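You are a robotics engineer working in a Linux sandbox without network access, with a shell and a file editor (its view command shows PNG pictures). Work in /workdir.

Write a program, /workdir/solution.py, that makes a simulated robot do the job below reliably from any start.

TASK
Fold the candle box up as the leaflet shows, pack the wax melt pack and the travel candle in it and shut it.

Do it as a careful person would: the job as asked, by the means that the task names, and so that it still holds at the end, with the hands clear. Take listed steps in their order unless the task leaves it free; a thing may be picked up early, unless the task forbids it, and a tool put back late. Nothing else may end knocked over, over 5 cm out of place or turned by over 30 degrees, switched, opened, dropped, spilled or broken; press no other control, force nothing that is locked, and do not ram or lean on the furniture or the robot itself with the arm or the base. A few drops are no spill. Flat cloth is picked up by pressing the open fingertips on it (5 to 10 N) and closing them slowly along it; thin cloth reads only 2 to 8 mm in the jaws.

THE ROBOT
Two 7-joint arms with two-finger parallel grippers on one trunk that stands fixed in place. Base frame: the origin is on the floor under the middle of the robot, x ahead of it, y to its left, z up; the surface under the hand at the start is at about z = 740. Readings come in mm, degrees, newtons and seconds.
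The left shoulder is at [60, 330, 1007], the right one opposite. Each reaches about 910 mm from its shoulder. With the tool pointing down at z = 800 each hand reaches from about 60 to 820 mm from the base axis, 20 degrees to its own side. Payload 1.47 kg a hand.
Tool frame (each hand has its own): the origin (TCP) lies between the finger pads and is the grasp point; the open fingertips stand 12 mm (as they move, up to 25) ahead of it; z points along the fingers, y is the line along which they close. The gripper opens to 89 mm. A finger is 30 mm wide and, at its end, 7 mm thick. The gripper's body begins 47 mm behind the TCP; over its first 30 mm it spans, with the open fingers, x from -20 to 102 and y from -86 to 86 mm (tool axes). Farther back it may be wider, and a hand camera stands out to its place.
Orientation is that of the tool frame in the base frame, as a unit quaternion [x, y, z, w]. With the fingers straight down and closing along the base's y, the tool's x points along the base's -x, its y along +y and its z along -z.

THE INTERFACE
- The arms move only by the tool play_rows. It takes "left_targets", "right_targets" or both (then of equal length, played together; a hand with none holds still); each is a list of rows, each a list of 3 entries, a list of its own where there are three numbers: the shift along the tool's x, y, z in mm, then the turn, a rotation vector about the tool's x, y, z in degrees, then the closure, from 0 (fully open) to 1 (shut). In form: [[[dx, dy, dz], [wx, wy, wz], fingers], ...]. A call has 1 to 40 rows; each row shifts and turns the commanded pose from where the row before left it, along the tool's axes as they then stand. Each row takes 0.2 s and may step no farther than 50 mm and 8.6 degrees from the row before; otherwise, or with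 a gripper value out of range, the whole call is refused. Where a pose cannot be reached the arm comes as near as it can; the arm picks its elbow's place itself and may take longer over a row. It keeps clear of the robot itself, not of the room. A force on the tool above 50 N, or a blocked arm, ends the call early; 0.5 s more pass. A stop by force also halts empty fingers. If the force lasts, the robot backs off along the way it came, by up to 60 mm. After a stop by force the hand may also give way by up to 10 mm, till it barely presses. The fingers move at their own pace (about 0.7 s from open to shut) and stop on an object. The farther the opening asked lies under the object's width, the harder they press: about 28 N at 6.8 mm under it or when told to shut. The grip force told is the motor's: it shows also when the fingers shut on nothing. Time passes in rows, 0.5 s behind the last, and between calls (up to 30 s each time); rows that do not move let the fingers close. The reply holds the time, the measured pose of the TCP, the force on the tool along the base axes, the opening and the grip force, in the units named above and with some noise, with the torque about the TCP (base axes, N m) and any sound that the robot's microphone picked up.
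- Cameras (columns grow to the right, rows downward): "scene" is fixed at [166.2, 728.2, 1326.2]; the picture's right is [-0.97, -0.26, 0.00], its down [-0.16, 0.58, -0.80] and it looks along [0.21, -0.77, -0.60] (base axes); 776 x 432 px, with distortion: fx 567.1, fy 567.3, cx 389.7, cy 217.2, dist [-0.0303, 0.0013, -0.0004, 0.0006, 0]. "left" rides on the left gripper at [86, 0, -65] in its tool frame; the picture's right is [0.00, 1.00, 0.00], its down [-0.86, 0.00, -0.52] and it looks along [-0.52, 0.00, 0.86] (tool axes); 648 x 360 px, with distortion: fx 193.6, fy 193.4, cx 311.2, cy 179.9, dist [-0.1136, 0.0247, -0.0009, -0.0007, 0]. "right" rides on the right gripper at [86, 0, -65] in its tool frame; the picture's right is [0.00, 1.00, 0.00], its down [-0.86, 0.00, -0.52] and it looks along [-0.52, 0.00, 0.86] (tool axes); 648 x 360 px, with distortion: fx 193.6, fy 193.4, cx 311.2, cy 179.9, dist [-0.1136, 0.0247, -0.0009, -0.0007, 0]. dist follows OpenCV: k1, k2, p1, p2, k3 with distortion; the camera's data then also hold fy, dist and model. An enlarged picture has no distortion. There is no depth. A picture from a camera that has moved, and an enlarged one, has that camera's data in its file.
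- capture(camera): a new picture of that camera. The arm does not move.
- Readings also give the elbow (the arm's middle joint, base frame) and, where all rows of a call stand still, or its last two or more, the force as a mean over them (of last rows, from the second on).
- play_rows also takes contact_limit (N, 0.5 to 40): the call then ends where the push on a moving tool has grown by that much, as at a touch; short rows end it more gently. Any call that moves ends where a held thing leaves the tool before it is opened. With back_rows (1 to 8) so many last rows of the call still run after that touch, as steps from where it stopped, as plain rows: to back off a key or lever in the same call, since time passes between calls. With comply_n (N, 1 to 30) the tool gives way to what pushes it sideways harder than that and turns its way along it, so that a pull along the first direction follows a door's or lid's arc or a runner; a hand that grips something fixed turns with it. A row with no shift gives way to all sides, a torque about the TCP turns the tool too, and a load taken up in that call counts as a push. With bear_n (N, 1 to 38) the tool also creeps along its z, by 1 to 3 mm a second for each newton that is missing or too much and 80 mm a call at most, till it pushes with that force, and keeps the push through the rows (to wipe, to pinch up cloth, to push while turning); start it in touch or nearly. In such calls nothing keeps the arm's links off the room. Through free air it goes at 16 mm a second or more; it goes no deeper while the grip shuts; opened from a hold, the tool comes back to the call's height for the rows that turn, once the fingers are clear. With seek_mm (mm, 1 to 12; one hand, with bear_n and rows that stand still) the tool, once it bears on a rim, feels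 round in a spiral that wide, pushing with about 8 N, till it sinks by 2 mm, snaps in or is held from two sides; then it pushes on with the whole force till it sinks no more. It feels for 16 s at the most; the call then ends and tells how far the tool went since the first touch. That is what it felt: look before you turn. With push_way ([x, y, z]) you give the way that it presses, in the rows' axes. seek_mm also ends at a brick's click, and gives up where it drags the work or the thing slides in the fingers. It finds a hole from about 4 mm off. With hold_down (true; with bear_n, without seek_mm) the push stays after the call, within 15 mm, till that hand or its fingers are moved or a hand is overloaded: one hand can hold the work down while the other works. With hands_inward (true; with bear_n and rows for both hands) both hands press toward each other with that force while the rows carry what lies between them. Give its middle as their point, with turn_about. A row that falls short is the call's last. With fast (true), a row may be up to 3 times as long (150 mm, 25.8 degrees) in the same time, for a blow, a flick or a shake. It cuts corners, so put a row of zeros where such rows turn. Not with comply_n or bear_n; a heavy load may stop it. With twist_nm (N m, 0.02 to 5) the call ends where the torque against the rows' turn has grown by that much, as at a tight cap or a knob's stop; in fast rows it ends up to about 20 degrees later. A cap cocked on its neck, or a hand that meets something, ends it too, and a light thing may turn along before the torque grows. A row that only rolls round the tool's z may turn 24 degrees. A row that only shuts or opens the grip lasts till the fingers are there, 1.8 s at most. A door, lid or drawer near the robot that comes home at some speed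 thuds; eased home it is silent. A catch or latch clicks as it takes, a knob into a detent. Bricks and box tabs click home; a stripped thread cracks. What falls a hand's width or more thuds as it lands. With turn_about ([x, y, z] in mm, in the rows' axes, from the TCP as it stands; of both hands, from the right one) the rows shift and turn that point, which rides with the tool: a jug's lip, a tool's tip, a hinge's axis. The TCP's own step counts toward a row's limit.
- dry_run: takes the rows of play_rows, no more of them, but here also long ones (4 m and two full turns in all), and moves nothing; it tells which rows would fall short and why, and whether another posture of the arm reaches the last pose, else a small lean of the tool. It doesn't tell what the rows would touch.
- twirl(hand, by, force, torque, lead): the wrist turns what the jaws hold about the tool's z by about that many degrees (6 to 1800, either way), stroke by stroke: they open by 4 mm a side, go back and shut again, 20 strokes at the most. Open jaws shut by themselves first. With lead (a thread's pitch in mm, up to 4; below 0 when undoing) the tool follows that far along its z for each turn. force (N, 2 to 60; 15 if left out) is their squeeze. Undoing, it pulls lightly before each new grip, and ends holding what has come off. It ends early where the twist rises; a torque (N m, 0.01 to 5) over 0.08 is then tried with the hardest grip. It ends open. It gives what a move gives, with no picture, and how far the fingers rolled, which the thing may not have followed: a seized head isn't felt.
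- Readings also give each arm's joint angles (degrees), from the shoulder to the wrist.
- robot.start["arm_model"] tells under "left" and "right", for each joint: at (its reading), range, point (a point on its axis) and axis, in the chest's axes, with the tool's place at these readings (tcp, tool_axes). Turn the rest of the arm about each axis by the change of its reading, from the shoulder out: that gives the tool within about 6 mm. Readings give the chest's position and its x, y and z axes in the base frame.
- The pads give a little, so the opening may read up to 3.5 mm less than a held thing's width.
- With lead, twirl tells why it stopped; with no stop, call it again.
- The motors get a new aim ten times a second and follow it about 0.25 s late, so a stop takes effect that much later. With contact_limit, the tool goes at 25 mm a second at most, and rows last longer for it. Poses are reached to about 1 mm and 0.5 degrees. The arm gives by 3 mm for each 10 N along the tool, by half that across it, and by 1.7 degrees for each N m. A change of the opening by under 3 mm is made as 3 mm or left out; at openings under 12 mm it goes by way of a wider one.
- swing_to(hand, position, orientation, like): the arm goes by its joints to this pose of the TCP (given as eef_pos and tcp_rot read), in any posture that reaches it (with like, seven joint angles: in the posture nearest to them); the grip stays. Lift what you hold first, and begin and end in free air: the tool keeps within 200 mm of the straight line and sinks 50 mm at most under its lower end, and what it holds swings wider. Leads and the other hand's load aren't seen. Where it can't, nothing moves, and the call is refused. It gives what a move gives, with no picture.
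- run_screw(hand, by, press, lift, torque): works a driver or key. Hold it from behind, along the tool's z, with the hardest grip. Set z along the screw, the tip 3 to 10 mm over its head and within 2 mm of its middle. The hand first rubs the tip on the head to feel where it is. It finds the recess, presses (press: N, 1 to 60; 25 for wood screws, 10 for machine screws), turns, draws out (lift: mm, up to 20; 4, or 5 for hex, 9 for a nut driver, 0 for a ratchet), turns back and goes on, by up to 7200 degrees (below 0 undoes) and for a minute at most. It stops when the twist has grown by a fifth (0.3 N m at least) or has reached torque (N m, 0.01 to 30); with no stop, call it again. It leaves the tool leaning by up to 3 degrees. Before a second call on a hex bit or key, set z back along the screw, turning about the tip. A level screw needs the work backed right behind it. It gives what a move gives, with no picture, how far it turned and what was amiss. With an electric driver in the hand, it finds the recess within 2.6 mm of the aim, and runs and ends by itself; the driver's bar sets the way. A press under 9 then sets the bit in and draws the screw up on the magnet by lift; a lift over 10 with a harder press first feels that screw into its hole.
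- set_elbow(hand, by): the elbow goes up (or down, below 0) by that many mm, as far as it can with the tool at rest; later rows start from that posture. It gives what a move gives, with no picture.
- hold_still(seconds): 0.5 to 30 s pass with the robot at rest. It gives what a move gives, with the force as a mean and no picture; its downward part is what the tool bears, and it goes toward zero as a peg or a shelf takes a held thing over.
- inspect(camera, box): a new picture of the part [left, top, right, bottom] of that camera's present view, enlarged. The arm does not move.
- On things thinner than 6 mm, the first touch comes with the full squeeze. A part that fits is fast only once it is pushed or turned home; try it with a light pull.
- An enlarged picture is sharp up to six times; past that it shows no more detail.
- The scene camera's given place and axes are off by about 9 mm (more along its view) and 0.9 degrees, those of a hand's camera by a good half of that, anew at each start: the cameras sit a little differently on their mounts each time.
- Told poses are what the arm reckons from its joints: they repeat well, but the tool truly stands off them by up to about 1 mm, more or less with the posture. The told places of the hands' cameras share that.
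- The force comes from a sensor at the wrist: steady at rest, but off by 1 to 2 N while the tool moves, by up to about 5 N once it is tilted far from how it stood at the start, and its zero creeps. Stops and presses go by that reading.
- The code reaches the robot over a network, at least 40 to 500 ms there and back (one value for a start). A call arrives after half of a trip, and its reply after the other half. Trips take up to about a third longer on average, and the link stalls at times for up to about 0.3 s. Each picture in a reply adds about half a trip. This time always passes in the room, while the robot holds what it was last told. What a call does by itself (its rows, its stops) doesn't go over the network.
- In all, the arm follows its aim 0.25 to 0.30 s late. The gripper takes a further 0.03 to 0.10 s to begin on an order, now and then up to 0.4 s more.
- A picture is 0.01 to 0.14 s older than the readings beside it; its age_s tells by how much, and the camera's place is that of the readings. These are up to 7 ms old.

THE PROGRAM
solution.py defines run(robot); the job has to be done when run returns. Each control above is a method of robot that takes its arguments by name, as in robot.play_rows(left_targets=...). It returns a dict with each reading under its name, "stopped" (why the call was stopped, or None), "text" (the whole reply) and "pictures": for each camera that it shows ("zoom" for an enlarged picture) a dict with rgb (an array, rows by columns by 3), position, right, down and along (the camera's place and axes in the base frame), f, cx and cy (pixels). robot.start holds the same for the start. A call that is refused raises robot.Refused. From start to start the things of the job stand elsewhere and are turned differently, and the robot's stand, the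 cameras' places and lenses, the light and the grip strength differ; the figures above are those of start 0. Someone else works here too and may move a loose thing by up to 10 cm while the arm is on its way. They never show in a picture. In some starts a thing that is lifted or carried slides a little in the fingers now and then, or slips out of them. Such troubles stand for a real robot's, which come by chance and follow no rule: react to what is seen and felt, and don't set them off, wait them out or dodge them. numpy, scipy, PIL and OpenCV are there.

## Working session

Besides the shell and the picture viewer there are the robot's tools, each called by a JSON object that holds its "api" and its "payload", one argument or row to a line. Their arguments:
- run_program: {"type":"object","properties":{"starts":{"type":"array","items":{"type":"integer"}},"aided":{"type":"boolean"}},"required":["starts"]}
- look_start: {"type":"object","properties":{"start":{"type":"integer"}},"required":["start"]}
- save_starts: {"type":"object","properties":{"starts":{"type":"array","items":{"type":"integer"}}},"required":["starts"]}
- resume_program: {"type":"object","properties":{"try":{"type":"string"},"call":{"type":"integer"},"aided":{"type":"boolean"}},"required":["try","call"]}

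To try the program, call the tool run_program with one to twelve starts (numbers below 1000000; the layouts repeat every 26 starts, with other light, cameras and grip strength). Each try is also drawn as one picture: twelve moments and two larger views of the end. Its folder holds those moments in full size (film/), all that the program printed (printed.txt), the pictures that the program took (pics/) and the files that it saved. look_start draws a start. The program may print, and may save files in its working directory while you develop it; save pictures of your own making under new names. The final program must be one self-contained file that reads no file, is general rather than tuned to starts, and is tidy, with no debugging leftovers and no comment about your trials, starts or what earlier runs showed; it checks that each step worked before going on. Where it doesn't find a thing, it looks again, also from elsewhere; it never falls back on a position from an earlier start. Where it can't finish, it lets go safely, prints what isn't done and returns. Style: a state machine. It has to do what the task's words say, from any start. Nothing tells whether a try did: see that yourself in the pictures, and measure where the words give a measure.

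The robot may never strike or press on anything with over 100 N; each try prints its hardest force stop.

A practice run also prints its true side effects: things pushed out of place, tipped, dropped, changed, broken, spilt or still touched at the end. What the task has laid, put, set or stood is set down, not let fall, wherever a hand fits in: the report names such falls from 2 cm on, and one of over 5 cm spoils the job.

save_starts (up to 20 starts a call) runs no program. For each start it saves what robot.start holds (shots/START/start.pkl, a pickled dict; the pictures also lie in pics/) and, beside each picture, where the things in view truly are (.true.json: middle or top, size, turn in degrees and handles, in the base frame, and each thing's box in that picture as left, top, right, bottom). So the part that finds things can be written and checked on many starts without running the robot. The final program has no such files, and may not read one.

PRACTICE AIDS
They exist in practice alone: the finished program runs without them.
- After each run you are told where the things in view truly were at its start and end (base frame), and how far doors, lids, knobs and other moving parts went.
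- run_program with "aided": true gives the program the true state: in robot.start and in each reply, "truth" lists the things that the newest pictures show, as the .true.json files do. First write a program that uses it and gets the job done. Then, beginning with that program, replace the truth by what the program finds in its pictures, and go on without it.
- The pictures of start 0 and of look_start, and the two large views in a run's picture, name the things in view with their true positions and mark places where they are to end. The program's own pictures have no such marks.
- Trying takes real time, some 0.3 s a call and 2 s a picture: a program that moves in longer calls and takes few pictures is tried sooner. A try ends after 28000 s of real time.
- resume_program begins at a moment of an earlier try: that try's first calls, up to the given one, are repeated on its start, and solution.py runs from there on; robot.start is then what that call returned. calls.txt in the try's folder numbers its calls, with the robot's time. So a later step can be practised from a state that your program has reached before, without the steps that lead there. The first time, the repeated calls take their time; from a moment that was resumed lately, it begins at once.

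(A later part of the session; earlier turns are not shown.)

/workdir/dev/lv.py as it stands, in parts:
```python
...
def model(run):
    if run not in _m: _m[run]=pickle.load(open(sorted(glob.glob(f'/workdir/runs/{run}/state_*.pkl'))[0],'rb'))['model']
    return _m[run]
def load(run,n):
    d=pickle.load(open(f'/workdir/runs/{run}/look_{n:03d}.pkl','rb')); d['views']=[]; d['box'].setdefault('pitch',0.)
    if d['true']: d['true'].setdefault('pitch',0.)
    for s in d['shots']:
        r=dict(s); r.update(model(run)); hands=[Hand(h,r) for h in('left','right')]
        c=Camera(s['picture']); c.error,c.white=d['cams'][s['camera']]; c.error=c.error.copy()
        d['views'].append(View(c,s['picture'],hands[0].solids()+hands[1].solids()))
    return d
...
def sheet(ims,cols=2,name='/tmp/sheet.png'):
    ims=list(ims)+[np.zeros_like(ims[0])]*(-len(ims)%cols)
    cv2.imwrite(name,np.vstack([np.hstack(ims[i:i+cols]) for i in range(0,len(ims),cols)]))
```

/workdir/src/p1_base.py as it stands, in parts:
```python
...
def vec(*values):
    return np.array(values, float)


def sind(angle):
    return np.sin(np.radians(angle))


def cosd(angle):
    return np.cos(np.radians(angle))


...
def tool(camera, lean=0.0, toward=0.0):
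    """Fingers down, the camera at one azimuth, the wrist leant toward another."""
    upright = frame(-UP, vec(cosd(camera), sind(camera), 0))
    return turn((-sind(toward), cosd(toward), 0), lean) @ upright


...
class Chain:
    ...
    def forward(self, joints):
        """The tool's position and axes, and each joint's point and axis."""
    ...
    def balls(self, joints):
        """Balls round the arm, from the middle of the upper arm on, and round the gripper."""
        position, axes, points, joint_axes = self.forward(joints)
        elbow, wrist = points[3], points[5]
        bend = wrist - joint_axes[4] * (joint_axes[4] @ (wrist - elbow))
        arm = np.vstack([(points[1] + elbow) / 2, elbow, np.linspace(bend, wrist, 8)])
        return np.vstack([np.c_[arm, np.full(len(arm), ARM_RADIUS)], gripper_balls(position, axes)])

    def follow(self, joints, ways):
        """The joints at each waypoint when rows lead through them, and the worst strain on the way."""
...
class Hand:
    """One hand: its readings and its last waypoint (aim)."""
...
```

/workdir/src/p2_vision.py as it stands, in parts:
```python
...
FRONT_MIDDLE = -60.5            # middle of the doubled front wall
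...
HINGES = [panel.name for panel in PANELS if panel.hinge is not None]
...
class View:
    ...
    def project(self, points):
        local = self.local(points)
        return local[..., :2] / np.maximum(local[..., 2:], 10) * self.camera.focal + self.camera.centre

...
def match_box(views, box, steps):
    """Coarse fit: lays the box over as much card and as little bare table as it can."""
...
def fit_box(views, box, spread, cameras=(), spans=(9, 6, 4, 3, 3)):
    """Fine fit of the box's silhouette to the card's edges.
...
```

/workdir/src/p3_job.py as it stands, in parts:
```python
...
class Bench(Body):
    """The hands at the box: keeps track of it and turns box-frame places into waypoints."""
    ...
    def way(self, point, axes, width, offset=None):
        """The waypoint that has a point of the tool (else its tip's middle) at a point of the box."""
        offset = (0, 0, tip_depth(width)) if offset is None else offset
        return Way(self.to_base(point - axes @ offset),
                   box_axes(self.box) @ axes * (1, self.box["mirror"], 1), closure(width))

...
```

View /tmp/sheet.png

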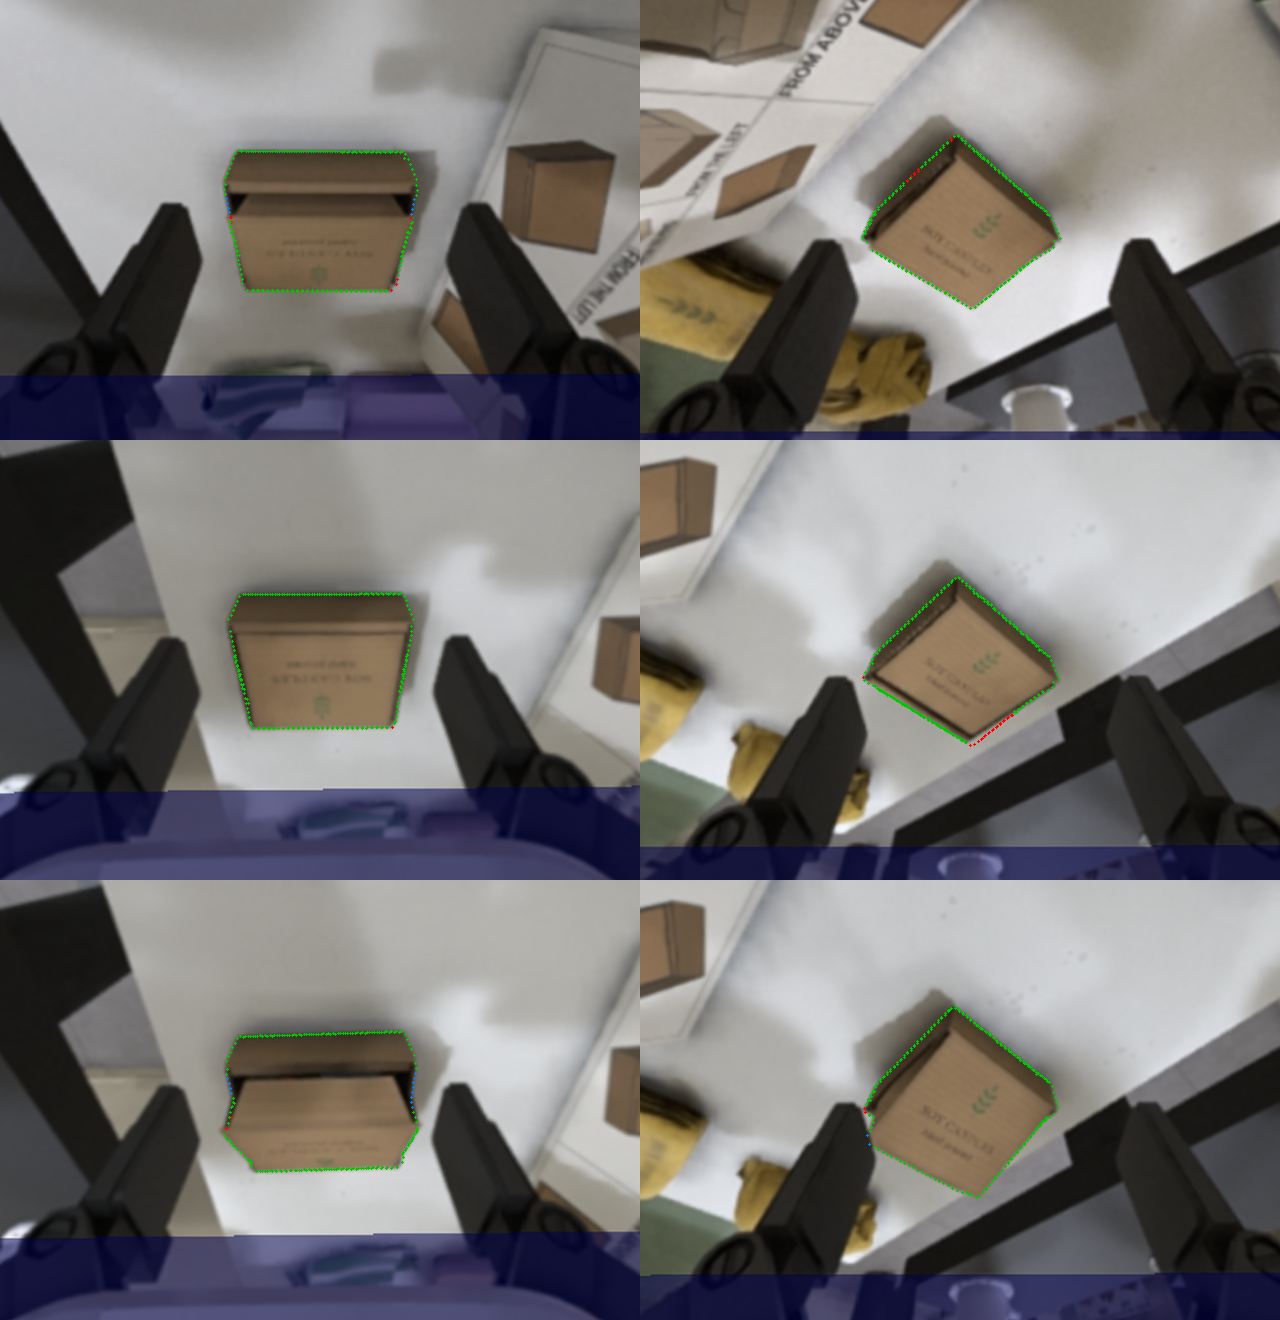

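```bash
cd /workdir; cat > /tmp/forms.py <<'EOF'
import sys; sys.path.insert(0,'/workdir/dev')
from lv import *
for a in sys.argv[1:]:
    run,n=a.split(':'); d=load(run,int(n)); views=d['views']; loose=d['loose']
    guesses=[{**d['box'],**f} for f in d['forms']]
    folded=[k for k in HINGES if any(g[k]>3 for g in guesses)]
    spread={"x":12,"y":12,"yaw":6,"pitch":.3,"rise":.5,**dict.fromkeys(folded,2.5),**loose}
    steps={"x":32,"y":32,"yaw":12,**{k:o for k,o in loose.items() if o>5}}
    print(a,{k:round(d['true'][k]) for k in('back','lid','flap')})
    for g in guesses:
        for st in(g,match_box(views,g,steps)):
            f=fit_box(views,st,spread); print('  ',g['lid'],g['flap'],'start',round(st['back']),round(st['lid']),'->',{k:round(f.box[k]) for k in('back','lid','flap','near','far','front')},f.agreement.ravel(),f.agreement.sum(0)@(3,-1),round(f.doubt['lid'],1))
EOF
python /tmp/forms.py 061_start8:40 061_start8:42 061_start0:41 061_start8:39
```

```text
061_start8:40 {'back': 87, 'lid': 94, 'flap': 85}
   35 54 start 50 35 -> {'back': 50, 'lid': 35, 'flap': 54, 'near': 90, 'far': 91, 'front': 86} [119 145 101 194] 321 8.0
   35 54 start 38 35 -> {'back': 36, 'lid': 35, 'flap': 54, 'near': 91, 'far': 90, 'front': 86} [121 147 118 194] 376 8.0
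   70 54 start 90 70 -> {'back': 87, 'lid': 85, 'flap': 54, 'near': 90, 'far': 91, 'front': 87} [204 206 156 209] 665 1.4
   70 54 start 89 88 -> {'back': 87, 'lid': 91, 'flap': 54, 'near': 91, 'far': 91, 'front': 87} [175 176 199 200] 746 1.6
   81 52 start 87 81 -> {'back': 87, 'lid': 86, 'flap': 52, 'near': 91, 'far': 91, 'front': 87} [206 207 231 254] 850 0.8
   81 52 start 89 89 -> {'back': 87, 'lid': 91, 'flap': 52, 'near': 91, 'far': 91, 'front': 87} [175 176 198 198] 745 1.6
   89 89 start 87 89 -> {'back': 87, 'lid': 91, 'flap': 89, 'near': 91, 'far': 91, 'front': 87} [175 176 200 201] 748 1.6
   89 89 start 89 97 -> {'back': 87, 'lid': 98, 'flap': 89, 'near': 91, 'far': 91, 'front': 87} [174 175 183 184] 712 7.9
061_start8:42 {'back': 87, 'lid': 94, 'flap': 86}
   35 54 start 50 35 -> {'back': 51, 'lid': 35, 'flap': 54, 'near': 90, 'far': 90, 'front': 86} [121 147 101 195] 324 8.0
   35 54 start 37 35 -> {'back': 35, 'lid': 35, 'flap': 54, 'near': 90, 'far': 90, 'front': 86} [124 149 121 197] 389 8.0
   70 54 start 90 70 -> {'back': 87, 'lid': 82, 'flap': 54, 'near': 90, 'far': 90, 'front': 87} [187 204 132 208] 545 1.8
   70 54 start 102 76 -> {'back': 99, 'lid': 78, 'flap': 54, 'near': 90, 'far': 90, 'front': 87} [148 213 243 250] 710 0.8
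   81 52 start 87 81 -> {'back': 85, 'lid': 87, 'flap': 52, 'near': 90, 'far': 90, 'front': 87} [205 208 232 253] 850 0.8
   81 52 start 89 88 -> {'back': 86, 'lid': 92, 'flap': 52, 'near': 90, 'far': 90, 'front': 87} [175 178 192 192] 731 1.7
   89 89 start 87 89 -> {'back': 86, 'lid': 93, 'flap': 89, 'near': 90, 'far': 90, 'front': 87} [176 179 193 193] 735 1.7
   89 89 start 89 89 -> {'back': 86, 'lid': 92, 'flap': 89, 'near': 90, 'far': 90, 'front': 87} [175 178 193 193] 733 1.7
061_start0:41 {'back': 86, 'lid': 85, 'flap': 90}
   35 54 start 50 35 -> {'back': 50, 'lid': 35, 'flap': 54, 'near': 88, 'far': 89, 'front': 84} [112 155  90 221] 230 8.0
   35 54 start 46 23 -> {'back': 46, 'lid': 23, 'flap': 54, 'near': 87, 'far': 89, 'front': 83} [106 151  99 218] 246 8.0
   70 54 start 90 70 -> {'back': 87, 'lid': 84, 'flap': 54, 'near': 89, 'far': 88, 'front': 88} [191 198 204 215] 772 1.1
   70 54 start 94 78 -> {'back': 86, 'lid': 85, 'flap': 54, 'near': 88, 'far': 88, 'front': 88} [194 200 201 211] 774 0.8
   81 52 start 87 81 -> {'back': 86, 'lid': 85, 'flap': 52, 'near': 88, 'far': 89, 'front': 88} [195 201 203 212] 781 0.8
   81 52 start 90 81 -> {'back': 86, 'lid': 85, 'flap': 52, 'near': 88, 'far': 89, 'front': 88} [196 201 201 210] 780 0.8
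   89 89 start 87 89 -> {'back': 86, 'lid': 85, 'flap': 89, 'near': 88, 'far': 89, 'front': 88} [196 201 202 212] 781 0.7
   89 89 start 87 121 -> {'back': 87, 'lid': 118, 'flap': 89, 'near': 88, 'far': 89, 'front': 83} [167 177 166 184] 638 4.2
061_start8:39 {'back': 86, 'lid': 85, 'flap': 90}
   35 54 start 50 35 -> {'back': 50, 'lid': 35, 'flap': 54, 'near': 88, 'far': 89, 'front': 83} [103 139  96 196] 262 8.0
   35 54 start 38 35 -> {'back': 36, 'lid': 35, 'flap': 54, 'near': 88, 'far': 89, 'front': 83} [106 139 105 193] 301 8.0
   70 54 start 90 70 -> {'back': 87, 'lid': 83, 'flap': 54, 'near': 89, 'far': 88, 'front': 87} [185 193 198 209] 747 1.2
   70 54 start 97 78 -> {'back': 86, 'lid': 84, 'flap': 54, 'near': 88, 'far': 89, 'front': 84} [177 191 239 241] 816 0.8
   81 52 start 87 81 -> {'back': 86, 'lid': 84, 'flap': 53, 'near': 88, 'far': 89, 'front': 87} [182 189 208 208] 773 0.8
   81 52 start 89 83 -> {'back': 86, 'lid': 85, 'flap': 52, 'near': 88, 'far': 89, 'front': 87} [183 191 207 207] 772 0.8
   89 89 start 87 89 -> {'back': 86, 'lid': 85, 'flap': 89, 'near': 88, 'far': 89, 'front': 82} [182 191 249 251] 851 0.8
   89 89 start 87 107 -> {'back': 88, 'lid': 105, 'flap': 89, 'near': 88, 'far': 89, 'front': 82} [160 170 182 192] 664 3.5
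```

```bash
cd /workdir; ls runs/061_start0 | head -30 | tr '\n' ' '; echo; sed -n 160,170p runs/061_start0/calls.txt | cut -c1-400; cat dev/rep.py; cat dev/allfake.sh; ls runs/061_start0/film
```

```text
calls.txt film film.png log.txt look_001.pkl look_002.pkl look_003.pkl look_004.pkl look_005.pkl look_006.pkl look_007.pkl look_008.pkl look_009.pkl look_010.pkl look_011.pkl look_012.pkl look_013.pkl look_014.pkl look_015.pkl look_016.pkl look_017.pkl look_018.pkl look_019.pkl look_020.pkl look_021.pkl look_022.pkl look_023.pkl look_024.pkl look_025.pkl look_026.pkl 
160 330.4 s play_rows
161 333.0 s play_rows
162 333.2 s capture
163 333.4 s capture
164 335.1 s play_rows
165 336.8 s play_rows
166 339.5 s play_rows
167 342.2 s play_rows
168 342.9 s play_rows
169 344.2 s play_rows
170 345.7 s play_rows
"report on fake records: worst cases per state"
import sys,pickle,glob; sys.path.insert(0,'/workdir/dev')
exec(open('/workdir/src/p1_base.py').read())
from clear import *
from multiprocessing import Pool
np.set_printoptions(precision=0,suppress=True,linewidth=200)
def one(n):
    d=pickle.load(open(f'/tmp/fake/rec{n}.pkl','rb')); st=pickle.load(open(f'/workdir/shots/{n}/start.pkl','rb')); ch=[Chain(st,h) for h in('left','right')]; out={}
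    def put(*k,v,x): out[k]=min(out.get(k,(1e9,)),(round(float(v)),n,x))
    last=[None,None]; S=[None,None]
    for i,(state,line,ql,qr,wl,wr) in enumerate(d['rec']):
        if i%2 and i+1<len(d['rec']) and d['rec'][i+1][1]==line: continue
        for k,(q,w) in enumerate(((ql,wl),(qr,wr))):
            if last[k] is not None and np.array_equal(last[k],q): continue
            last[k]=q; S[k]=spheres(ch[k],q,w); m=np.minimum(q-ch[k].low,ch[k].high-q)
            if line>0: put(state,'lim',v=m.min(),x=f'{"LR"[k]}{m.argmin()+1}:{line}'); put(state,'j6',v=abs(q[5]),x=f'{"LR"[k]}:{line}')
            if k: _,_,P,A=ch[1].forward(q); put(state,'wall',v=551-d['middle']-(-P[3,1]+85*abs(A[3,1])+55),x=f':{line}')
        g=gap(*S); put(state,'gap' if line>0 else 'swinggap',v=g[0],x=f'{g[1]}-{g[2]}:{line}')
    return out,d
if __name__=='__main__':
    ns=[int(a) for a in sys.argv[1:]] or range(26); R=Pool(2).map(one,ns); T={}
    for out,d in R:
        for k,v in out.items(): T.setdefault(k,[]).append(v)
    LIM=dict(lim=14,j6=12,wall=22,gap=15,swinggap=5)
    for k,v in T.items():
        v=sorted(v); b=[x for x in v if x[0]<LIM[k[1]]]
        if b: print(k[0],k[1],len(b),' '.join('%d#%d(%s)'%x for x in b[:6]))
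    for n,(o,d) in zip(ns,R):
        if d['bad']: print('UNREACHABLE',n,sorted(set(d['bad'])))
    print('t',np.mean([d['t'] for o,d in R]),'swings',np.mean([len(d['sw']) for o,d in R]))
cd /workdir; export OMP_NUM_THREADS=1; python src/fake.py 0 1 2 3 4 5 6 7 8 9 10 11 12 > /tmp/f1.txt 2>&1 & python src/fake.py 13 14 15 16 17 18 19 20 21 22 23 24 25 > /tmp/f2.txt 2>&1; wait; cat /tmp/f1.txt /tmp/f2.txt | grep -v "folded, packed" | head -20; python dev/rep.py | cut -c1-${1:-200}
00_0s.png
01_23s.png
02_61s.png
03_88s.png
04_115s.png
05_148s.png
06_217s.png
07_271s.png
08_337s.png
09_420s.png
10_584s.png
11_674s.png
```

```bash
cd /workdir; cat > /tmp/q.py <<'EOF'
import sys; sys.path.insert(0,'/workdir/dev')
from lv import *
for run,n in [('061_start0',21),('059_start0',21),('059_start0',22),('061_start8',20),('061_start8',21)]:
    d=pickle.load(open(f'/workdir/runs/{run}/look_{n:03d}.pkl','rb')); r=dict(d['shots'][0]); r.update(model(run)); print(run,n,d['state'],d['call'],{k:round(d['box'][k]) for k in('x','y','yaw')})
    for h in('left','right'):
        H=Hand(h,r); p,R,pts,ax=H.chain.forward(H.joints); print('  ',h,H.joints,'tcp',p,'elbow',pts[3],'wrist',pts[5],pts[6])
EOF
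python /tmp/q.py; grep -n "leant" runs/05[4-9]*/log.txt runs/06*/log.txt | cut -c1-200 | head -40
```

```text
061_start0 21 fold_front_wall 163 {'x': 340, 'y': 115, 'yaw': 180}
   left [ -0.4   4.3  27.9 152.7  -5.8  22.9  32.6] tcp [375.  159.9 767. ] elbow [ 127.9  305.8 1295.9] wrist [ 307.7  201.4 1012.9] [373.  160.2 916.8]
   right [-35.4 -37.9 108.4 123.1   5.6  36.4 165.7] tcp [256.7 154.8 871.3] elbow [ -69.  -177.6 1228. ] wrist [ 106.3   81.1 1067.9] [175.3 154.6 997. ]
059_start0 21 fold_front_wall 164 {'x': 342, 'y': 114, 'yaw': 180}
   left [  0.4   4.5  27.2 152.4  -6.   22.9  32.6] tcp [376.4 158.  767.4] elbow [ 129.   305.  1295.8] wrist [ 309.   199.9 1013.2] [374.2 158.3 917.2]
   right [-35.5 -38.7 108.1 123.    7.   36.4 164.2] tcp [259.5 153.9 871. ] elbow [ -70.9 -176.1 1225.7] wrist [ 107.8   81.1 1066.9] [178.1 154.  996.7]
059_start0 22 check_front_wall 180 {'x': 340, 'y': 115, 'yaw': 182}
   left [ 21.2 -31.7   3.4 160.6   2.1  50.9  24.4] tcp [317.6 213.4 882.5] elbow [ -43.1  366.6 1284. ] wrist [ 246.5  242.5 1129.1] [ 317.   213.2 1032.3]
   right [  8.3  -7.   38.7 130.7   5.4  55.  131.8] tcp [344.2 -14.9 922.1] elbow [  60.2 -296.8 1303. ] wrist [ 289.8  -67.2 1169. ] [ 344.5  -14.9 1071.9]
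061_start8 20 fold_front_wall 139 {'x': 403, 'y': -45, 'yaw': 180}
   left [ 40.  -12.1 -20.1 155.2  46.4  33.7 -17.3] tcp [378.2 142.7 848.3] elbow [  61.4  352.1 1303.8] wrist [ 303.9  244.6 1073.7] [376.8 217.6 978.1]
   right [ 16.1   4.7  28.3 153.5  48.   14.2  87.9] tcp [333.5 -64.  772.7] elbow [ 120.3 -286.8 1295.1] wrist [ 257.  -137.8 1008.1] [ 333.2 -110.2  915.2]
061_start8 21 fold_front_wall 160 {'x': 402, 'y': -36, 'yaw': 180}
   left [ 62.2  24.5 -21.4 123.7  16.5  33.5  29. ] tcp [433.6   8.1 767. ] elbow [ 153.7  192.1 1253.4] wrist [ 365.    48.3 1012.6] [432.3  10.3 916.7]
   right [-16.5 -39.2  84.  150.6  21.3  22.7 141.3] tcp [317.9   3.3 870.3] elbow [ -99.3 -228.4 1237.4] wrist [ 143.5  -55.8 1051.4] [236.2   3.5 995.8]
runs/055_start2/log.txt:40:#43 t72 L1020 F rq[102 -37 -56 163 -86 46 -174] box[0 -1 2 0 1] right hand out of reach, approached as far as the arm can: row 3 (row 3: joint 7 at its end (1 is at the shou
runs/055_start2/log.txt:46:#48 t79 L877 F rq[108 -40 -58 162 -86 52 -174] box[0 -1 2 0 1] right hand out of reach, approached as far as the arm can: row 2 (row 2: joint 7 at its end (1 is at the shoul
runs/055_start2/log.txt:48:#49 t82 L1020 F rq[112 -44 -61 162 -88 58 -174] box[0 -1 2 0 1] right hand out of reach, approached as far as the arm can: row 1 (row 1: joint 7 at its end (1 is at the shou
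runs/055_start2/log.txt:54:#54 t89 L877 F rq[127 -65 -62 160 -89 83 -174] box[0 -1 2 0 1] the right upper arm leant on something, up to 69 N; stopped in row 4 (right hand): the arm was blocked (upper 
runs/055_start20/log.txt:41:#44 t78 L1020 F rq[62 -27 -25 168 -72 28 -175] right hand out of reach, approached as far as the arm can: row 4 (row 4: joint 7 at its end (1 is at the shoulder); short by 
runs/055_start20/log.txt:43:#45 t79 L876 K the right forearm leant on something, up to 12 N
runs/055_start20/log.txt:44:#46 t81 L877 K the right forearm leant on something, up to 5 N
runs/055_start20/log.txt:45:#47 t82 L878 K the right forearm leant on something, up to 4 N
runs/055_start20/log.txt:46:#48 t84 L876 F rq[62 -27 -24 168 -72 28 -175] the right forearm leant on something, up to 5 N
runs/055_start20/log.txt:47:#49 t86 L877 F rq[64 -24 -25 166 -71 28 -174] the right forearm leant on something, up to 56 N; stopped in row 2 (right hand): the arm was blocked; the commanded pose is no
runs/055_start20/log.txt:49:#50 t87 L1020 F rq[64 -26 -26 168 -72 29 -175] the right forearm leant on something, up to 39 N; stopped in row 1 (right hand): the arm was blocked (forearm on something ou
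runs/055_start20/log.txt:51:#51 t88 L876 K the right forearm leant on something, up to 13 N
runs/055_start20/log.txt:52:#52 t90 L877 K the right forearm leant on something, up to 11 N
runs/055_start20/log.txt:53:#53 t91 L878 K the right forearm leant on something, up to 9 N
runs/055_start20/log.txt:54:#54 t92 L876 F rq[64 -26 -26 168 -72 29 -175] the right forearm leant on something, up to 9 N
runs/055_start20/log.txt:55:#55 t94 L877 F rq[66 -24 -26 166 -71 30 -174] the right forearm leant on something, up to 55 N; stopped in row 2 (right hand): the arm was blocked (forearm on something out
runs/061_start0/log.txt:156:#168 t343 L1367 K F[-0 -0.9 -31 ]@[-38 -42 3] K[-0.3 -0.7 -2.7]@[51 -60 46] the right forearm leant on something, up to 29 N; stopped in row 1 (right hand): the arm was blo
runs/061_start0/log.txt:158:#169 t344 L1020 F F[-1 -0.7 -32.5]@[-38 -42 3] K[-0 -0.9 -3.5]@[51 -61 45] the right forearm leant on something, up to 8 N
runs/061_start0/log.txt:159:#170 t346 L1021 F K[0.4 1.3 -3.8]@[50 -61 45] box[-4 -5 1 4 0] the right forearm leant on something, up to 13 N
runs/061_start0/log.txt:160:#171 t347 L1022 F K[0.5 0.1 -3.8]@[50 -61 45] box[-4 -5 1 4 0] the right forearm leant on something, up to 9 N
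runs/061_start0/log.txt:161:#172 t349 L1020 K K[0.5 0.2 -3.9]@[50 -61 45] box[-4 -5 1 4 0] the right forearm leant on something, up to 5 N
runs/061_start0/log.txt:162:#173 t350 L1021 K K[0.4 -0.1 -1.8]@[50 -61 46] box[-4 -5 1 4 0] the right forearm leant on something, up to 7 N; stopped in row 1 (right hand): the arm was blocked (forearm
runs/061_start0/log.txt:191:#193 t373 L1374 K box[-4 -5 1 4 0] the right forearm leant on something, up to 11 N
runs/061_start2/log.txt:59:#59 t89 L1139 K F[-2.3 4.8 -15.7]@[-43 183 3] w1.7 RW=0 LID=0 RBE=45 BW=47 FL=17 LBE=59 FW=-16 -shirt[376 338 769] box[-17 33 47 10 47] the right forearm leant on something,
```

View /workdir/runs/061_start0/film.png

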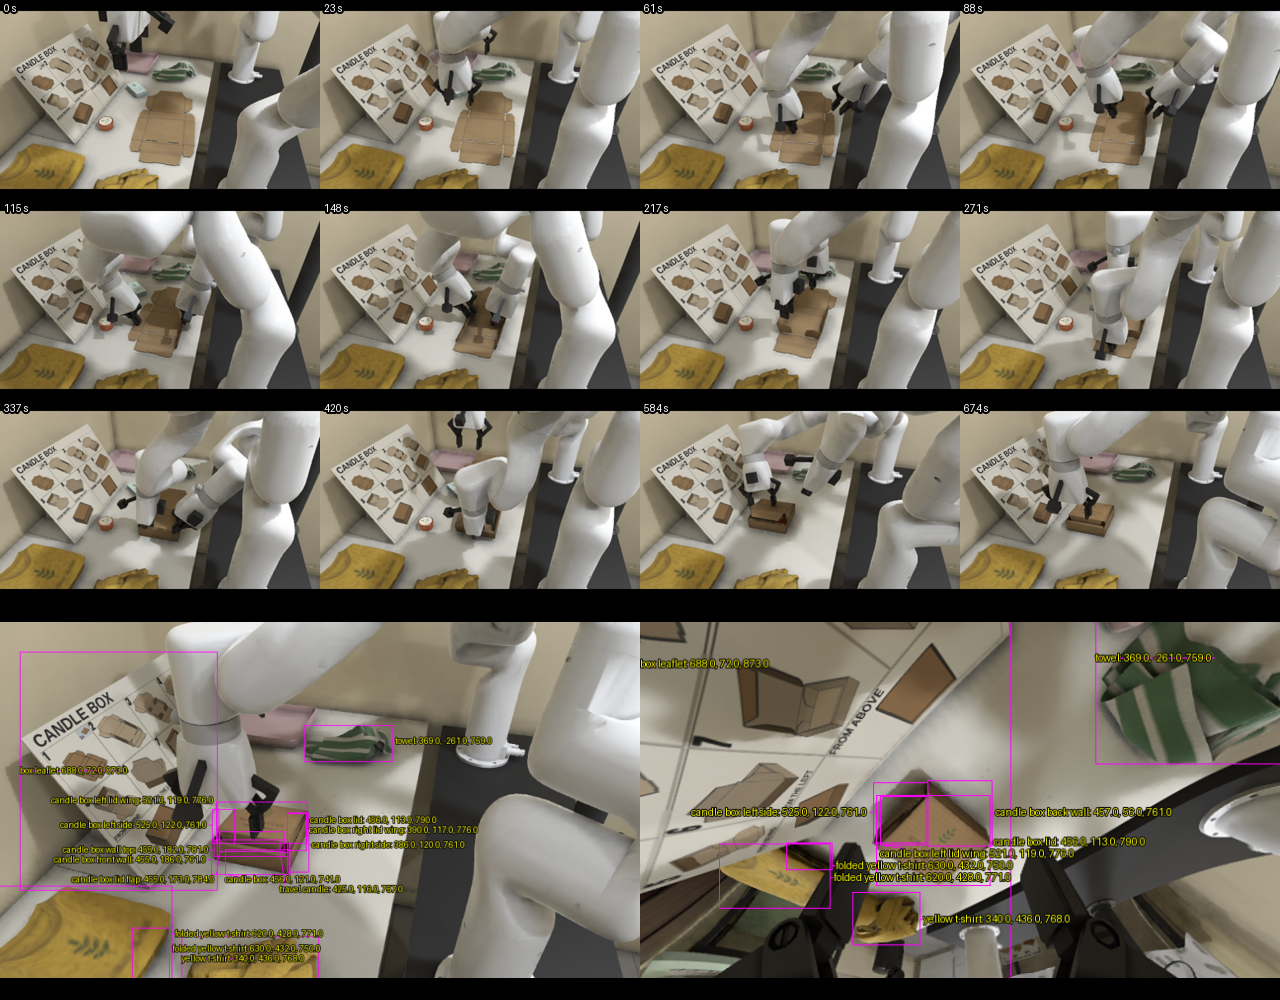

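```bash
cd /workdir; cat dev/clear.py; grep -rn "robot's body" runs/*/log.txt | grep -v 061_start0 | cut -c1-260 | head -20
```

```text
"capsule model of the arms"
import numpy as np
def spheres(ch,q,width=0):
    p,R,P,A=ch.forward(q); S=[]
    def cap(a,b,r,tag):
        for t in np.linspace(0,1,max(2,int(np.linalg.norm(b-a)/15))): S.append((*(a+t*(b-a)),r,tag))
    cap(P[1],P[2],50,0); cap(P[2],P[3],50,0)
    d=A[4]*np.sign(A[4]@(P[5]-P[3])); e=P[5]-d*(d@(P[5]-P[3]))
    cap(P[3],e,48,1); cap(e,P[5],42,1)
    top=p-R[:,2]*((p-P[5])@R[:,2]); cap(P[5],top,45,2); cap(top,p-R[:,2]*150,40,2)
    def blk(lo,hi,r,tag):
        ax=[np.linspace(l+r,h-r,max(1,int((h-l-2*r)/12)+2)) if h-l>2*r else [(l+h)/2] for l,h in zip(lo,hi)]
        for x in ax[0]:
            for y in ax[1]:
                for z in ax[2]: S.append((*(p+R@(x,y,z)),r,tag))
    blk((-22,-50,-150),(32,50,-47),20,3); blk((-55,-18,-120),(-25,18,-80),14,4); blk((40,-16,-98),(109,16,-66),16,5); blk((-14,-52-width/3,-52),(14,52+width/3,-30),11,6); blk((-13,-13-width/2,-25),(13,13+width/2,24),12,7)
    return np.array(S)
NAMES='upper fore wrist body plug cam knuckle finger'.split()
def gap(a,b):
    D=np.linalg.norm(a[:,None,:3]-b[None,:,:3],axis=2)-a[:,None,3]-b[None,:,3]; i,j=np.unravel_index(D.argmin(),D.shape)
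    return D[i,j],NAMES[int(a[i,4])],NAMES[int(b[j,4])]
runs/015_start8/log.txt:11:#19 t42 rot60 M=[-41.9 120.   70.2] L [  23.6 -202.   195.2] [-0.   0.2 -0.1] R [79.8  0.4 13.4] [ 0.  -0.7  2.8] RS=31 LS=1 box([-11.   -1.2   1. ] yaw+0 tilt0) right hand out of reach, approached as far as the arm can: row 2 (row 2
runs/015_start8/log.txt:12:#20 t44 rot75 M=[-28.8 123.2  57.4] L [  23.6 -202.   195.3] [-0.2  0.3  0. ] R [79.8  0.5 13.4] [ 0.1 -0.8  2.8] RS=31 LS=1 box([-11.   -1.2   1. ] yaw+0 tilt0) right hand out of reach, approached as far as the arm can: row 1 (row 1
runs/015_start8/log.txt:13:#21 t45 rot90 M=[-44.3 110.   83. ] L [  23.6 -202.   195.3] [ 0.2  0.2 -0.1] R [79.8  0.5 13.5] [ 0.  -0.6  2.8] RS=31 LS=1 box([-11.   -1.2   1. ] yaw+0 tilt0) right hand out of reach, approached as far as the arm can: row 1 (row 1
runs/015_start8/log.txt:14:#22 t46 rot80 M=[-44.3 107.1  83. ] L [  23.6 -202.   195.3] [-0.   0.2  0.1] R [79.8  0.5 13.5] [ 0.  -0.6  2.9] RS=31 LS=1 box([-11.   -1.2   1. ] yaw+0 tilt0) right hand out of reach, approached as far as the arm can: row 1 (row 1
runs/015_start8/log.txt:15:#23 t47 rot70 M=[-21.3 104.7  60.2] L [  23.6 -202.   195.3] [0.3 0.2 0.1] R [79.8  0.5 13.5] [ 0.  -0.7  3. ] RS=31 LS=1 box([-11.   -1.2   1. ] yaw+0 tilt0) right hand out of reach, approached as far as the arm can: row 1 (row 1: t
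runs/015_start8/log.txt:16:#24 t48  open L [  23.6 -202.   195.2] [-0.   0.3  0. ] R [79.7  0.6 12.2] [-0.1 -0.   0.1] RS=15 LS=1 box([-15.   -0.3   2. ] yaw+0 tilt0) right hand out of reach, approached as far as the arm can: row 1 (row 1: the arm would meet t
runs/015_start8/log.txt:18:#26 t56  shut M=[-128.    28.8   26.7] L [  23.6 -202.   195.2] [-0.2  0.3  0. ] R [79.4  0.4 13.2] [-1.3  0.6  2.2] RS=22 LS=1 box([-19.    1.7   2. ] yaw+0 tilt0) right hand out of reach, approached as far as the arm can: row 1 (ro
runs/015_start8/log.txt:19:#27 t57 rot90 M=[-128.2   40.3   26.8] L [  23.6 -202.   195.3] [-0.2  0.3 -0.1] R [79.5  0.4 13.2] [-1.2  0.6  2.6] RS=22 LS=1 box([-19.    1.7   2. ] yaw+0 tilt0) right hand out of reach, approached as far as the arm can: row 1 (ro
runs/015_start8/log.txt:20:#28 t58 rot105 M=[-108.3   53.5   16.8] L [  23.6 -202.   195.2] [0.1 0.4 0. ] R [79.5  0.4 13.1] [-1.2  0.6  2.5] RS=22 LS=1 box([-19.    1.7   1. ] yaw+0 tilt0) right hand out of reach, approached as far as the arm can: row 1 (row 
runs/015_start8/log.txt:21:#29 t60 rot85 M=[-118.2   43.3   26.8] L [  23.6 -202.   195.3] [-0.2  0.2  0. ] R [79.5  0.4 13.1] [-1.3  0.6  2.4] RS=22 LS=1 box([-19.    1.7   1. ] yaw+0 tilt0) right hand out of reach, approached as far as the arm can: row 1 (ro
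runs/015_start8/log.txt:22:#30 t62  open L [  23.6 -202.   195.2] [-0.   0.3  0.1] R [79.9  0.2 13. ] [-0.4  0.2  0.2] RS=16 LS=1 box([-20.    1.7   2. ] yaw+0 tilt0) right hand out of reach, approached as far as the arm can: row 1 (row 1: the arm would meet t
runs/015_start8/log.txt:24:#32 t69  shut M=[-108.4  -22.    -1.6] L [  23.6 -202.   195.2] [ 0.1  0.3 -0.2] R [79.8  0.4 13.1] [-0.4  0.3  0.3] RS=17 LS=1 box([-23.    2.6   2. ] yaw+0 tilt1) right hand out of reach, approached as far as the arm can: row 1 (ro
runs/015_start8/log.txt:25:#33 t70 rot120 M=[-101.4  -18.9   31.1] L [  23.6 -202.   195.3] [-0.2  0.5 -0.1] R [79.7  0.3 13.2] [-0.3  0.4  0.3] RS=17 LS=1 box([-23.    2.6   2. ] yaw+0 tilt1) right hand out of reach, approached as far as the arm can: row 1 (r
runs/015_start8/log.txt:26:#34 t72 rot95 M=[-79.   10.1   8.4] L [  23.6 -202.   195.3] [-0.3  0.4 -0.1] R [79.7  0.3 13.2] [-0.1  0.3  0.2] RS=17 LS=1 box([-23.    2.6   2. ] yaw+0 tilt0) right hand out of reach, approached as far as the arm can: row 1 (row 1
runs/015_start8/log.txt:27:#35 t73  open L [  23.6 -202.   195.2] [-0.   0.2  0. ] R [79.7  0.3 13.2] [-0.2  0.3  0.2] RS=15 LS=1 box([-23.    2.6   2. ] yaw+0 tilt0) right hand out of reach, approached as far as the arm can: row 1 (row 1: the arm would meet t
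runs/015_start8/log.txt:29:#37 t80  shut M=[-60.6 -62.6  31.1] L [  23.6 -202.   195.3] [-0.1  0.3 -0.1] R [79.6  0.4 13.2] [-0.3  0.4  0.1] RS=14 LS=1 box([-34.1   3.4   2. ] yaw-2 tilt0) right hand out of reach, approached as far as the arm can: row 1 (row 1
runs/019_start8/log.txt:3:right hand would fall short: row 17, 18, 19, 20, 21 (row 17: the arm would meet the robot's body; short by 10.0 mm and 0.0 degrees; no clear posture reaches the last pose from here)
runs/019_start8/log.txt:4:RES right 100 180 ["0:170  meet the robot's body", "15:180  meet the robot's body", "25:180  meet the robot's body", "35:280  meet the robot's body"]
runs/019_start8/log.txt:6:RES right 100 0 ["0:170  meet the robot's body", "15:180  meet the robot's body", "25:180  meet the robot's body", "35:190  meet the robot's body"]
runs/019_start8/log.txt:8:RES right 100 90 ["0:170  meet the robot's body", "15:170  meet the robot's body", "25:180  meet the robot's body", "35:180  meet the robot's body"]
```

```bash
cd /workdir; cat dev/top.py; python dev/top.py 061_start0:1 061_start0:21
```

```text
"top.py RUN_startS looks... : plan views round the shirt/box of given looks"
import sys,pickle,cv2,numpy as np
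exec(open('/workdir/src/p1_base.py').read()+open('/workdir/src/p2_vision.py').read())
tiles=[]
for a in sys.argv[1:]:
    run,k=a.split(':'); d=pickle.load(open(f'/workdir/runs/{run}/look_{int(k):03d}.pkl','rb'))
    for s in d['shots']:
        im=np.array(s['picture']['rgb']).astype(np.uint8).copy(); im=np.clip(im*(200/np.percentile(im,90)),0,255).astype(np.uint8)
        cv2.putText(im,f"{a} {d['state']} {s['camera']}",(5,14),0,.45,(255,0,0),1); tiles.append(im)
while len(tiles)%2: tiles.append(0*tiles[0])
cv2.imwrite('/tmp/sheet.png',np.vstack([np.hstack(tiles[i:i+2]) for i in range(0,len(tiles),2)])[...,::-1])
```

View /tmp/sheet.png

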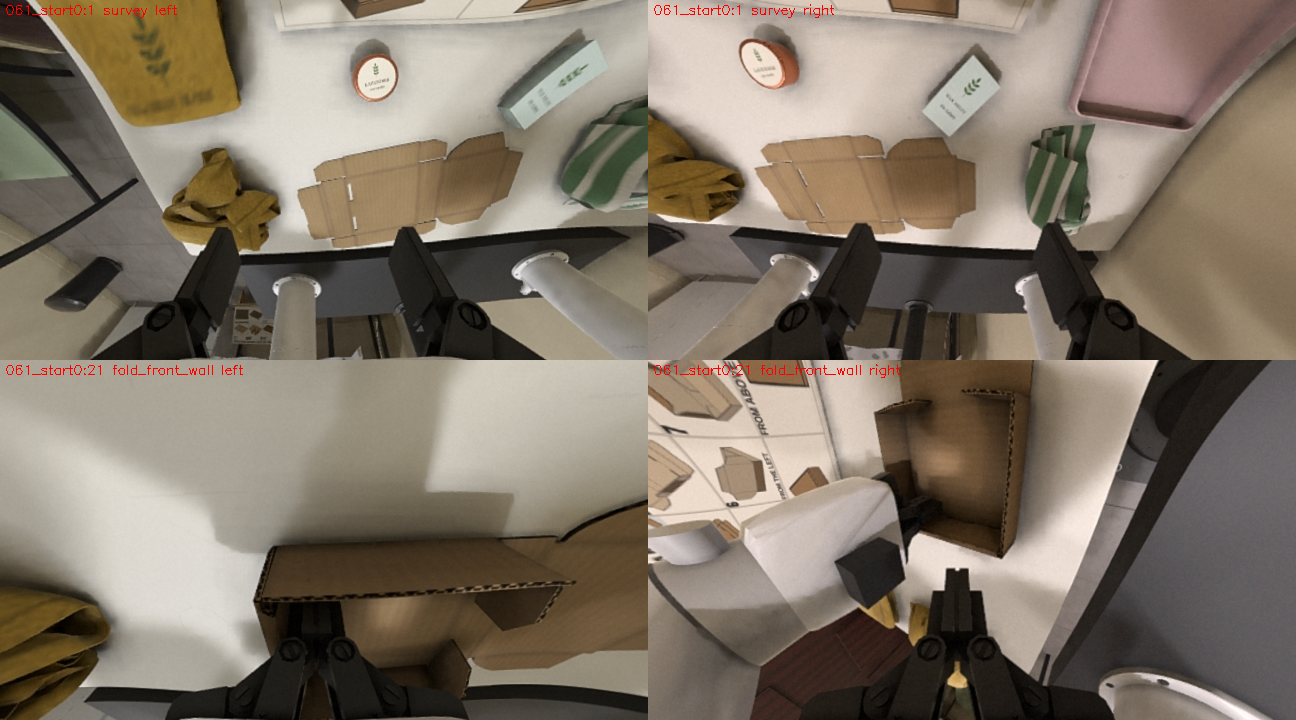

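```bash
cd /workdir; cat > /tmp/post.py <<'EOF'
import sys; sys.path.insert(0,'/workdir/dev')
from lv import *
tiles=[]
for run,n in [('061_start0',1),('061_start8',1),('061_start0',2),('061_start8',2)]:
    d=load(run,n)
    for v in d['views']:
        im=np.clip(v.rgb**.6*210,0,255).astype(np.uint8)[...,::-1].copy(); s=3
        c=v.project(vec(-20,0,800)); 
        if not(0<c[0]<820 and 0<c[1]<460): continue
        im=cv2.resize(im,None,fx=s,fy=s,interpolation=cv2.INTER_CUBIC)
        for x0,col in((0,(0,0,255)),(-50,(0,255,0)),(50,(255,0,0))):
            r=v.project(np.array([(x0+30*cosd(a),30*sind(a),740) for a in range(0,360,20)])); cv2.polylines(im,[((r+.5)*s).astype(np.int32)],True,col,1)
        x,y=(c*s).astype(int); t=np.zeros((360,420,3),np.uint8); p=im[max(0,y-200):y+160,max(0,x-210):x+210]; t[:p.shape[0],:p.shape[1]]=p; tiles.append(t); print(run,n,v.position)
sheet(tiles,3)
EOF
python /tmp/post.py
```

```text
061_start0 1 [ 551.6  246.9 1023.7]
061_start0 1 [ 550.8  -68.  1024.8]
061_start8 1 [ 566.2  149.9 1023. ]
061_start8 1 [ 566.1 -164.8 1023. ]
061_start0 2 [421.5 296.4 963.3]
061_start8 2 [434.3 206.6 963.6]
061_start8 2 [ 434.9 -206.4  964. ]
```

View /tmp/sheet.png

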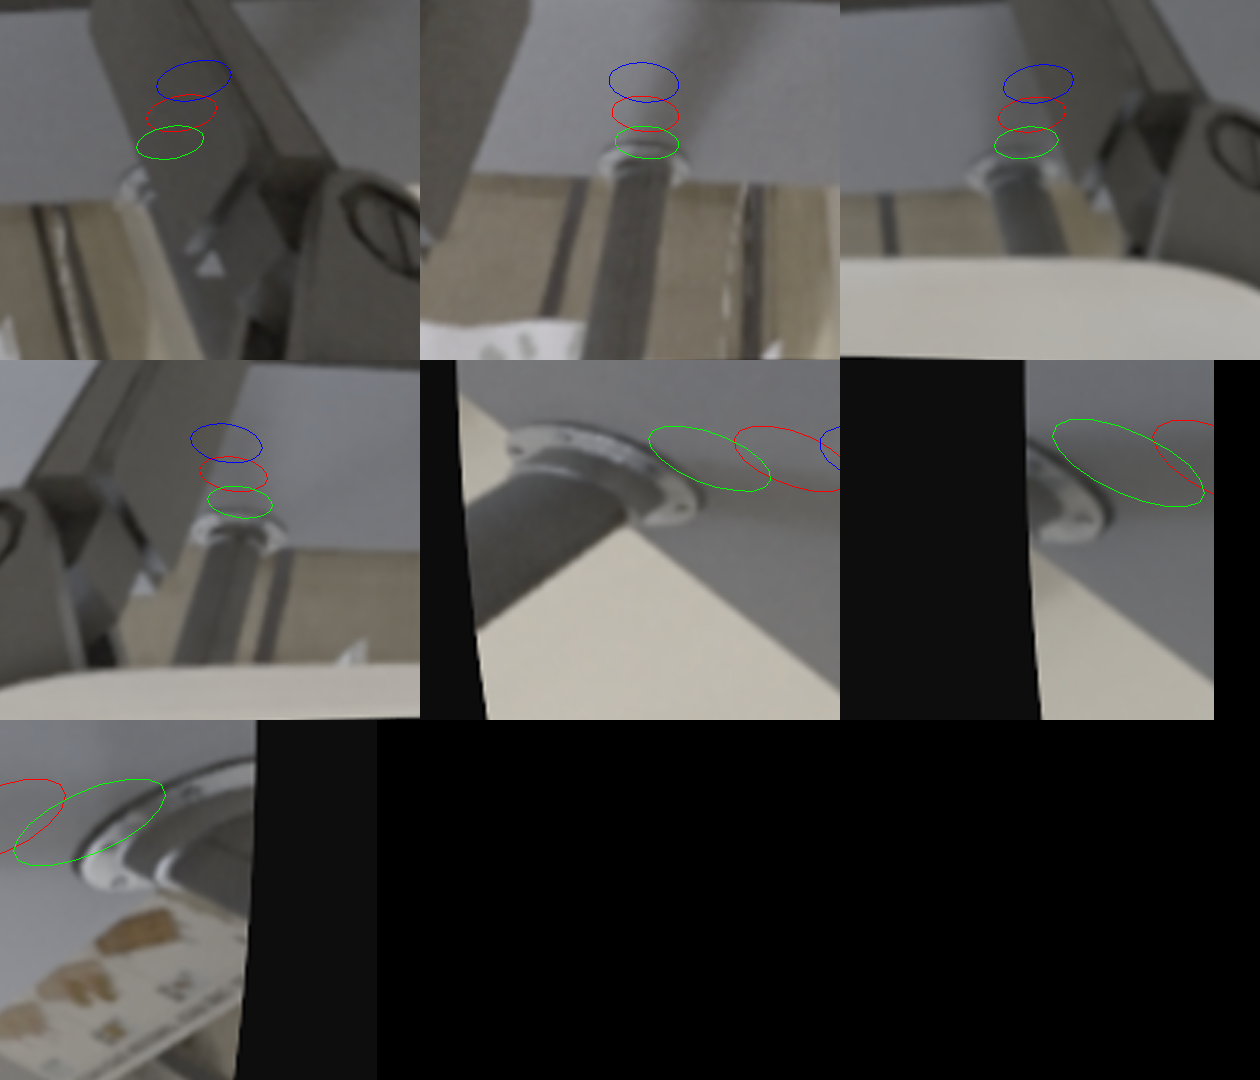

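```bash
cd /workdir; cat > /tmp/q2.py <<'EOF'
import sys; sys.path.insert(0,'/workdir/dev')
from lv import *
for run,n in [('061_start0',21),('059_start0',21)]:
    d=pickle.load(open(f'/workdir/runs/{run}/look_{n:03d}.pkl','rb')); r=dict(d['shots'][0]); r.update(model(run))
    H=Hand('right',r); b=Bench.__new__(Bench); b.box=d['box']; q=H.joints
    ways=[H.aim]+[b.way((52,FRONT_MIDDLE,z),tool(90,33,0),0) for z in(85,65,52,44,38)]
    path,_=H.chain.follow(q,ways)
    for q in path:
        B=H.chain.balls(q)[:10]; D=np.hypot(B[:,0]+95,B[:,1]); i=D.argmin(); print(q,B[i,:3],D[i].round(), H.chain.balls(q)[2,:3])
EOF
python /tmp/q2.py; sed -n '/== fold_front_wall/,/== crease_lid/p' runs/059_start0/log.txt | tail -22 | cut -c1-200; cat runs/061_start0/printed.txt | cut -c1-200
```

```text
[-35.4 -37.9 108.4 123.1   5.6  36.4 165.7] [ -31.6  -59.5 1213. ] 87.0 [ -86.8 -115.7 1271. ]
[-44.9 -41.9 116.  118.2   7.8  34.3 164.3] [ -47.1  -56.2 1220.2] 74.0 [ -75.5  -82.7 1250. ]
[-44.9 -41.9 116.  118.2   7.8  34.3 164.3] [ -47.1  -56.2 1220.2] 74.0 [ -75.5  -82.7 1250. ]
[-47.8 -44.9 120.1 118.6   9.7  30.6 164.9] [ -47.1  -41.5 1199.2] 63.0 [ -75.5  -65.6 1231. ]
[-47.8 -44.9 120.1 118.6   9.7  30.6 164.9] [ -47.1  -41.5 1199.2] 63.0 [ -75.5  -65.6 1231. ]
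[-47.8 -44.9 120.1 118.6   9.7  30.6 164.9] [ -47.1  -41.5 1199.2] 63.0 [ -75.5  -65.6 1231. ]
[-35.5 -38.7 108.1 123.    7.   36.4 164.2] [ -32.8  -58.2 1210.7] 85.0 [ -89.  -113.9 1268.2]
[-44.7 -42.6 115.5 118.1   9.2  34.4 163.2] [ -49.   -55.1 1217.7] 72.0 [ -77.8  -81.5 1247.2]
[-44.7 -42.6 115.5 118.1   9.2  34.4 163.2] [ -49.   -55.1 1217.7] 72.0 [ -77.8  -81.5 1247.2]
[-47.7 -45.6 119.6 118.4  11.2  30.7 163.8] [ -48.7  -40.6 1196.8] 62.0 [ -77.6  -64.5 1228.3]
[-47.7 -45.6 119.6 118.4  11.2  30.7 163.8] [ -48.7  -40.6 1196.8] 62.0 [ -77.6  -64.5 1228.3]
[-47.7 -45.6 119.6 118.4  11.2  30.7 163.8] [ -48.7  -40.6 1196.8] 62.0 [ -77.6  -64.5 1228.3]
#159 t326 L1342 Fbear F[-0.4 -5.8 -32.6]@[-34 -54 2] K[3.1 8.6 -7 ]@[69 5 8] w3.6 box[1 -10 0 2 0] 
#160 t328 L1342 Fbear F[0.2 -4.5 -30.5]@[-34 -54 2] K[2.9 8.4 -7.3]@[69 5 8] w3.6 box[1 -10 0 2 0] 
#161 t330 L1343 K F[0.2 -3.6 -30.4]@[-34 -55 2] box[1 -10 0 2 0] 
#162 t333 L1347 K F[0.4 -4.5 -31 ]@[-34 -44 2] box[1 0 0 2 0] 
 loc21 0.91 [0.4 -0.4 -0.2] 
#165 t335 L1349 K F[0.2 -4 -30.5]@[-37 -43 2] 
#166 t337 L1351 Kbear F[0.1 -3.6 -30.5]@[-37 -43 2] K[-2.7 -3.1 -8.6]@[52 -60 47] IW=118 WT=62 
#167 t339 L1351 Kbear F[0.6 -3 -30.6]@[-37 -43 2] K[-4 -5.8 -20.1]@[52 -61 46] rq[-49 -43 122 120 6 28 167] IW=115 WT=64 
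#168 t342 L1351 Kbear F[0.7 -2.5 -30.7]@[-37 -43 2] K[-6.6 -10 -31.4]@[52 -61 44] rq[-49 -44 122 120 6 28 167] IW=98 WT=82 LS=88 heard: click, click
#169 t344 L1354 K F[0 -2.9 -31.1]@[-37 -43 2] 
#170 t346 L1355 F FW=89 box[5 2 1 1 0] 
#171 t347 L1356 FK box[5 2 1 1 0] 
== check_front_wall #171 t347 real840 
#172 t350 L1361 F box[5 2 1 1 0] 
#173 t352 L1361 Fswing box[5 2 1 1 0] 
#174 t353 L1361 F box[5 2 1 1 0] 
#175 t355 L1361 K box[5 2 1 1 0] 
#176 t357 L1361 Kswing box[5 2 1 1 0] 
#177 t358 L1361 K box[5 2 1 1 0] 
#178 t359 L1361 F box[5 2 1 1 0] 
 loc22 0.92 [-1.8 0.2 -0.1] front 88/89 inner 96/98
== crease_lid #180 t359 real858 
fold_front_wall: stopped in row 1 (right hand): the arm was blocked (arm near the robot's body); the commanded pose is now the measured one.
The right hand could not draw back fully: stopped in row 1 (right hand): the arm was blocked (forearm on the robot's body); the commanded pose is now the measured one.
check_front_wall: stopped in row 1 (right hand): the arm was blocked (hand on something outside); the commanded pose is now the measured one.
The right hand could not draw back fully: stopped in row 1 (right hand): the arm was blocked (hand on something outside); the commanded pose is now the measured one.
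check_front_wall: stopped in row 1 (right hand): the arm was blocked (hand on something outside); the commanded pose is now the measured one.
The right hand could not draw back fully: stopped in row 1 (right hand): the arm was blocked (forearm on the robot's body); the commanded pose is now the measured one.
check_front_wall: stopped in row 1 (right hand): the arm was blocked (forearm on the robot's body); the commanded pose is now the measured one.
The right hand could not draw back fully: stopped in row 1 (right hand): the arm was blocked (forearm on the robot's body); the commanded pose is now the measured one.
check_front_wall: stopped in row 1 (right hand): the arm was blocked (forearm on the robot's body); the commanded pose is now the measured one.
The right hand could not draw back fully: stopped in row 1 (right hand): the arm was blocked (forearm on the robot's body); the commanded pose is now the measured one.
Not done: raise lid and the steps after it.
```

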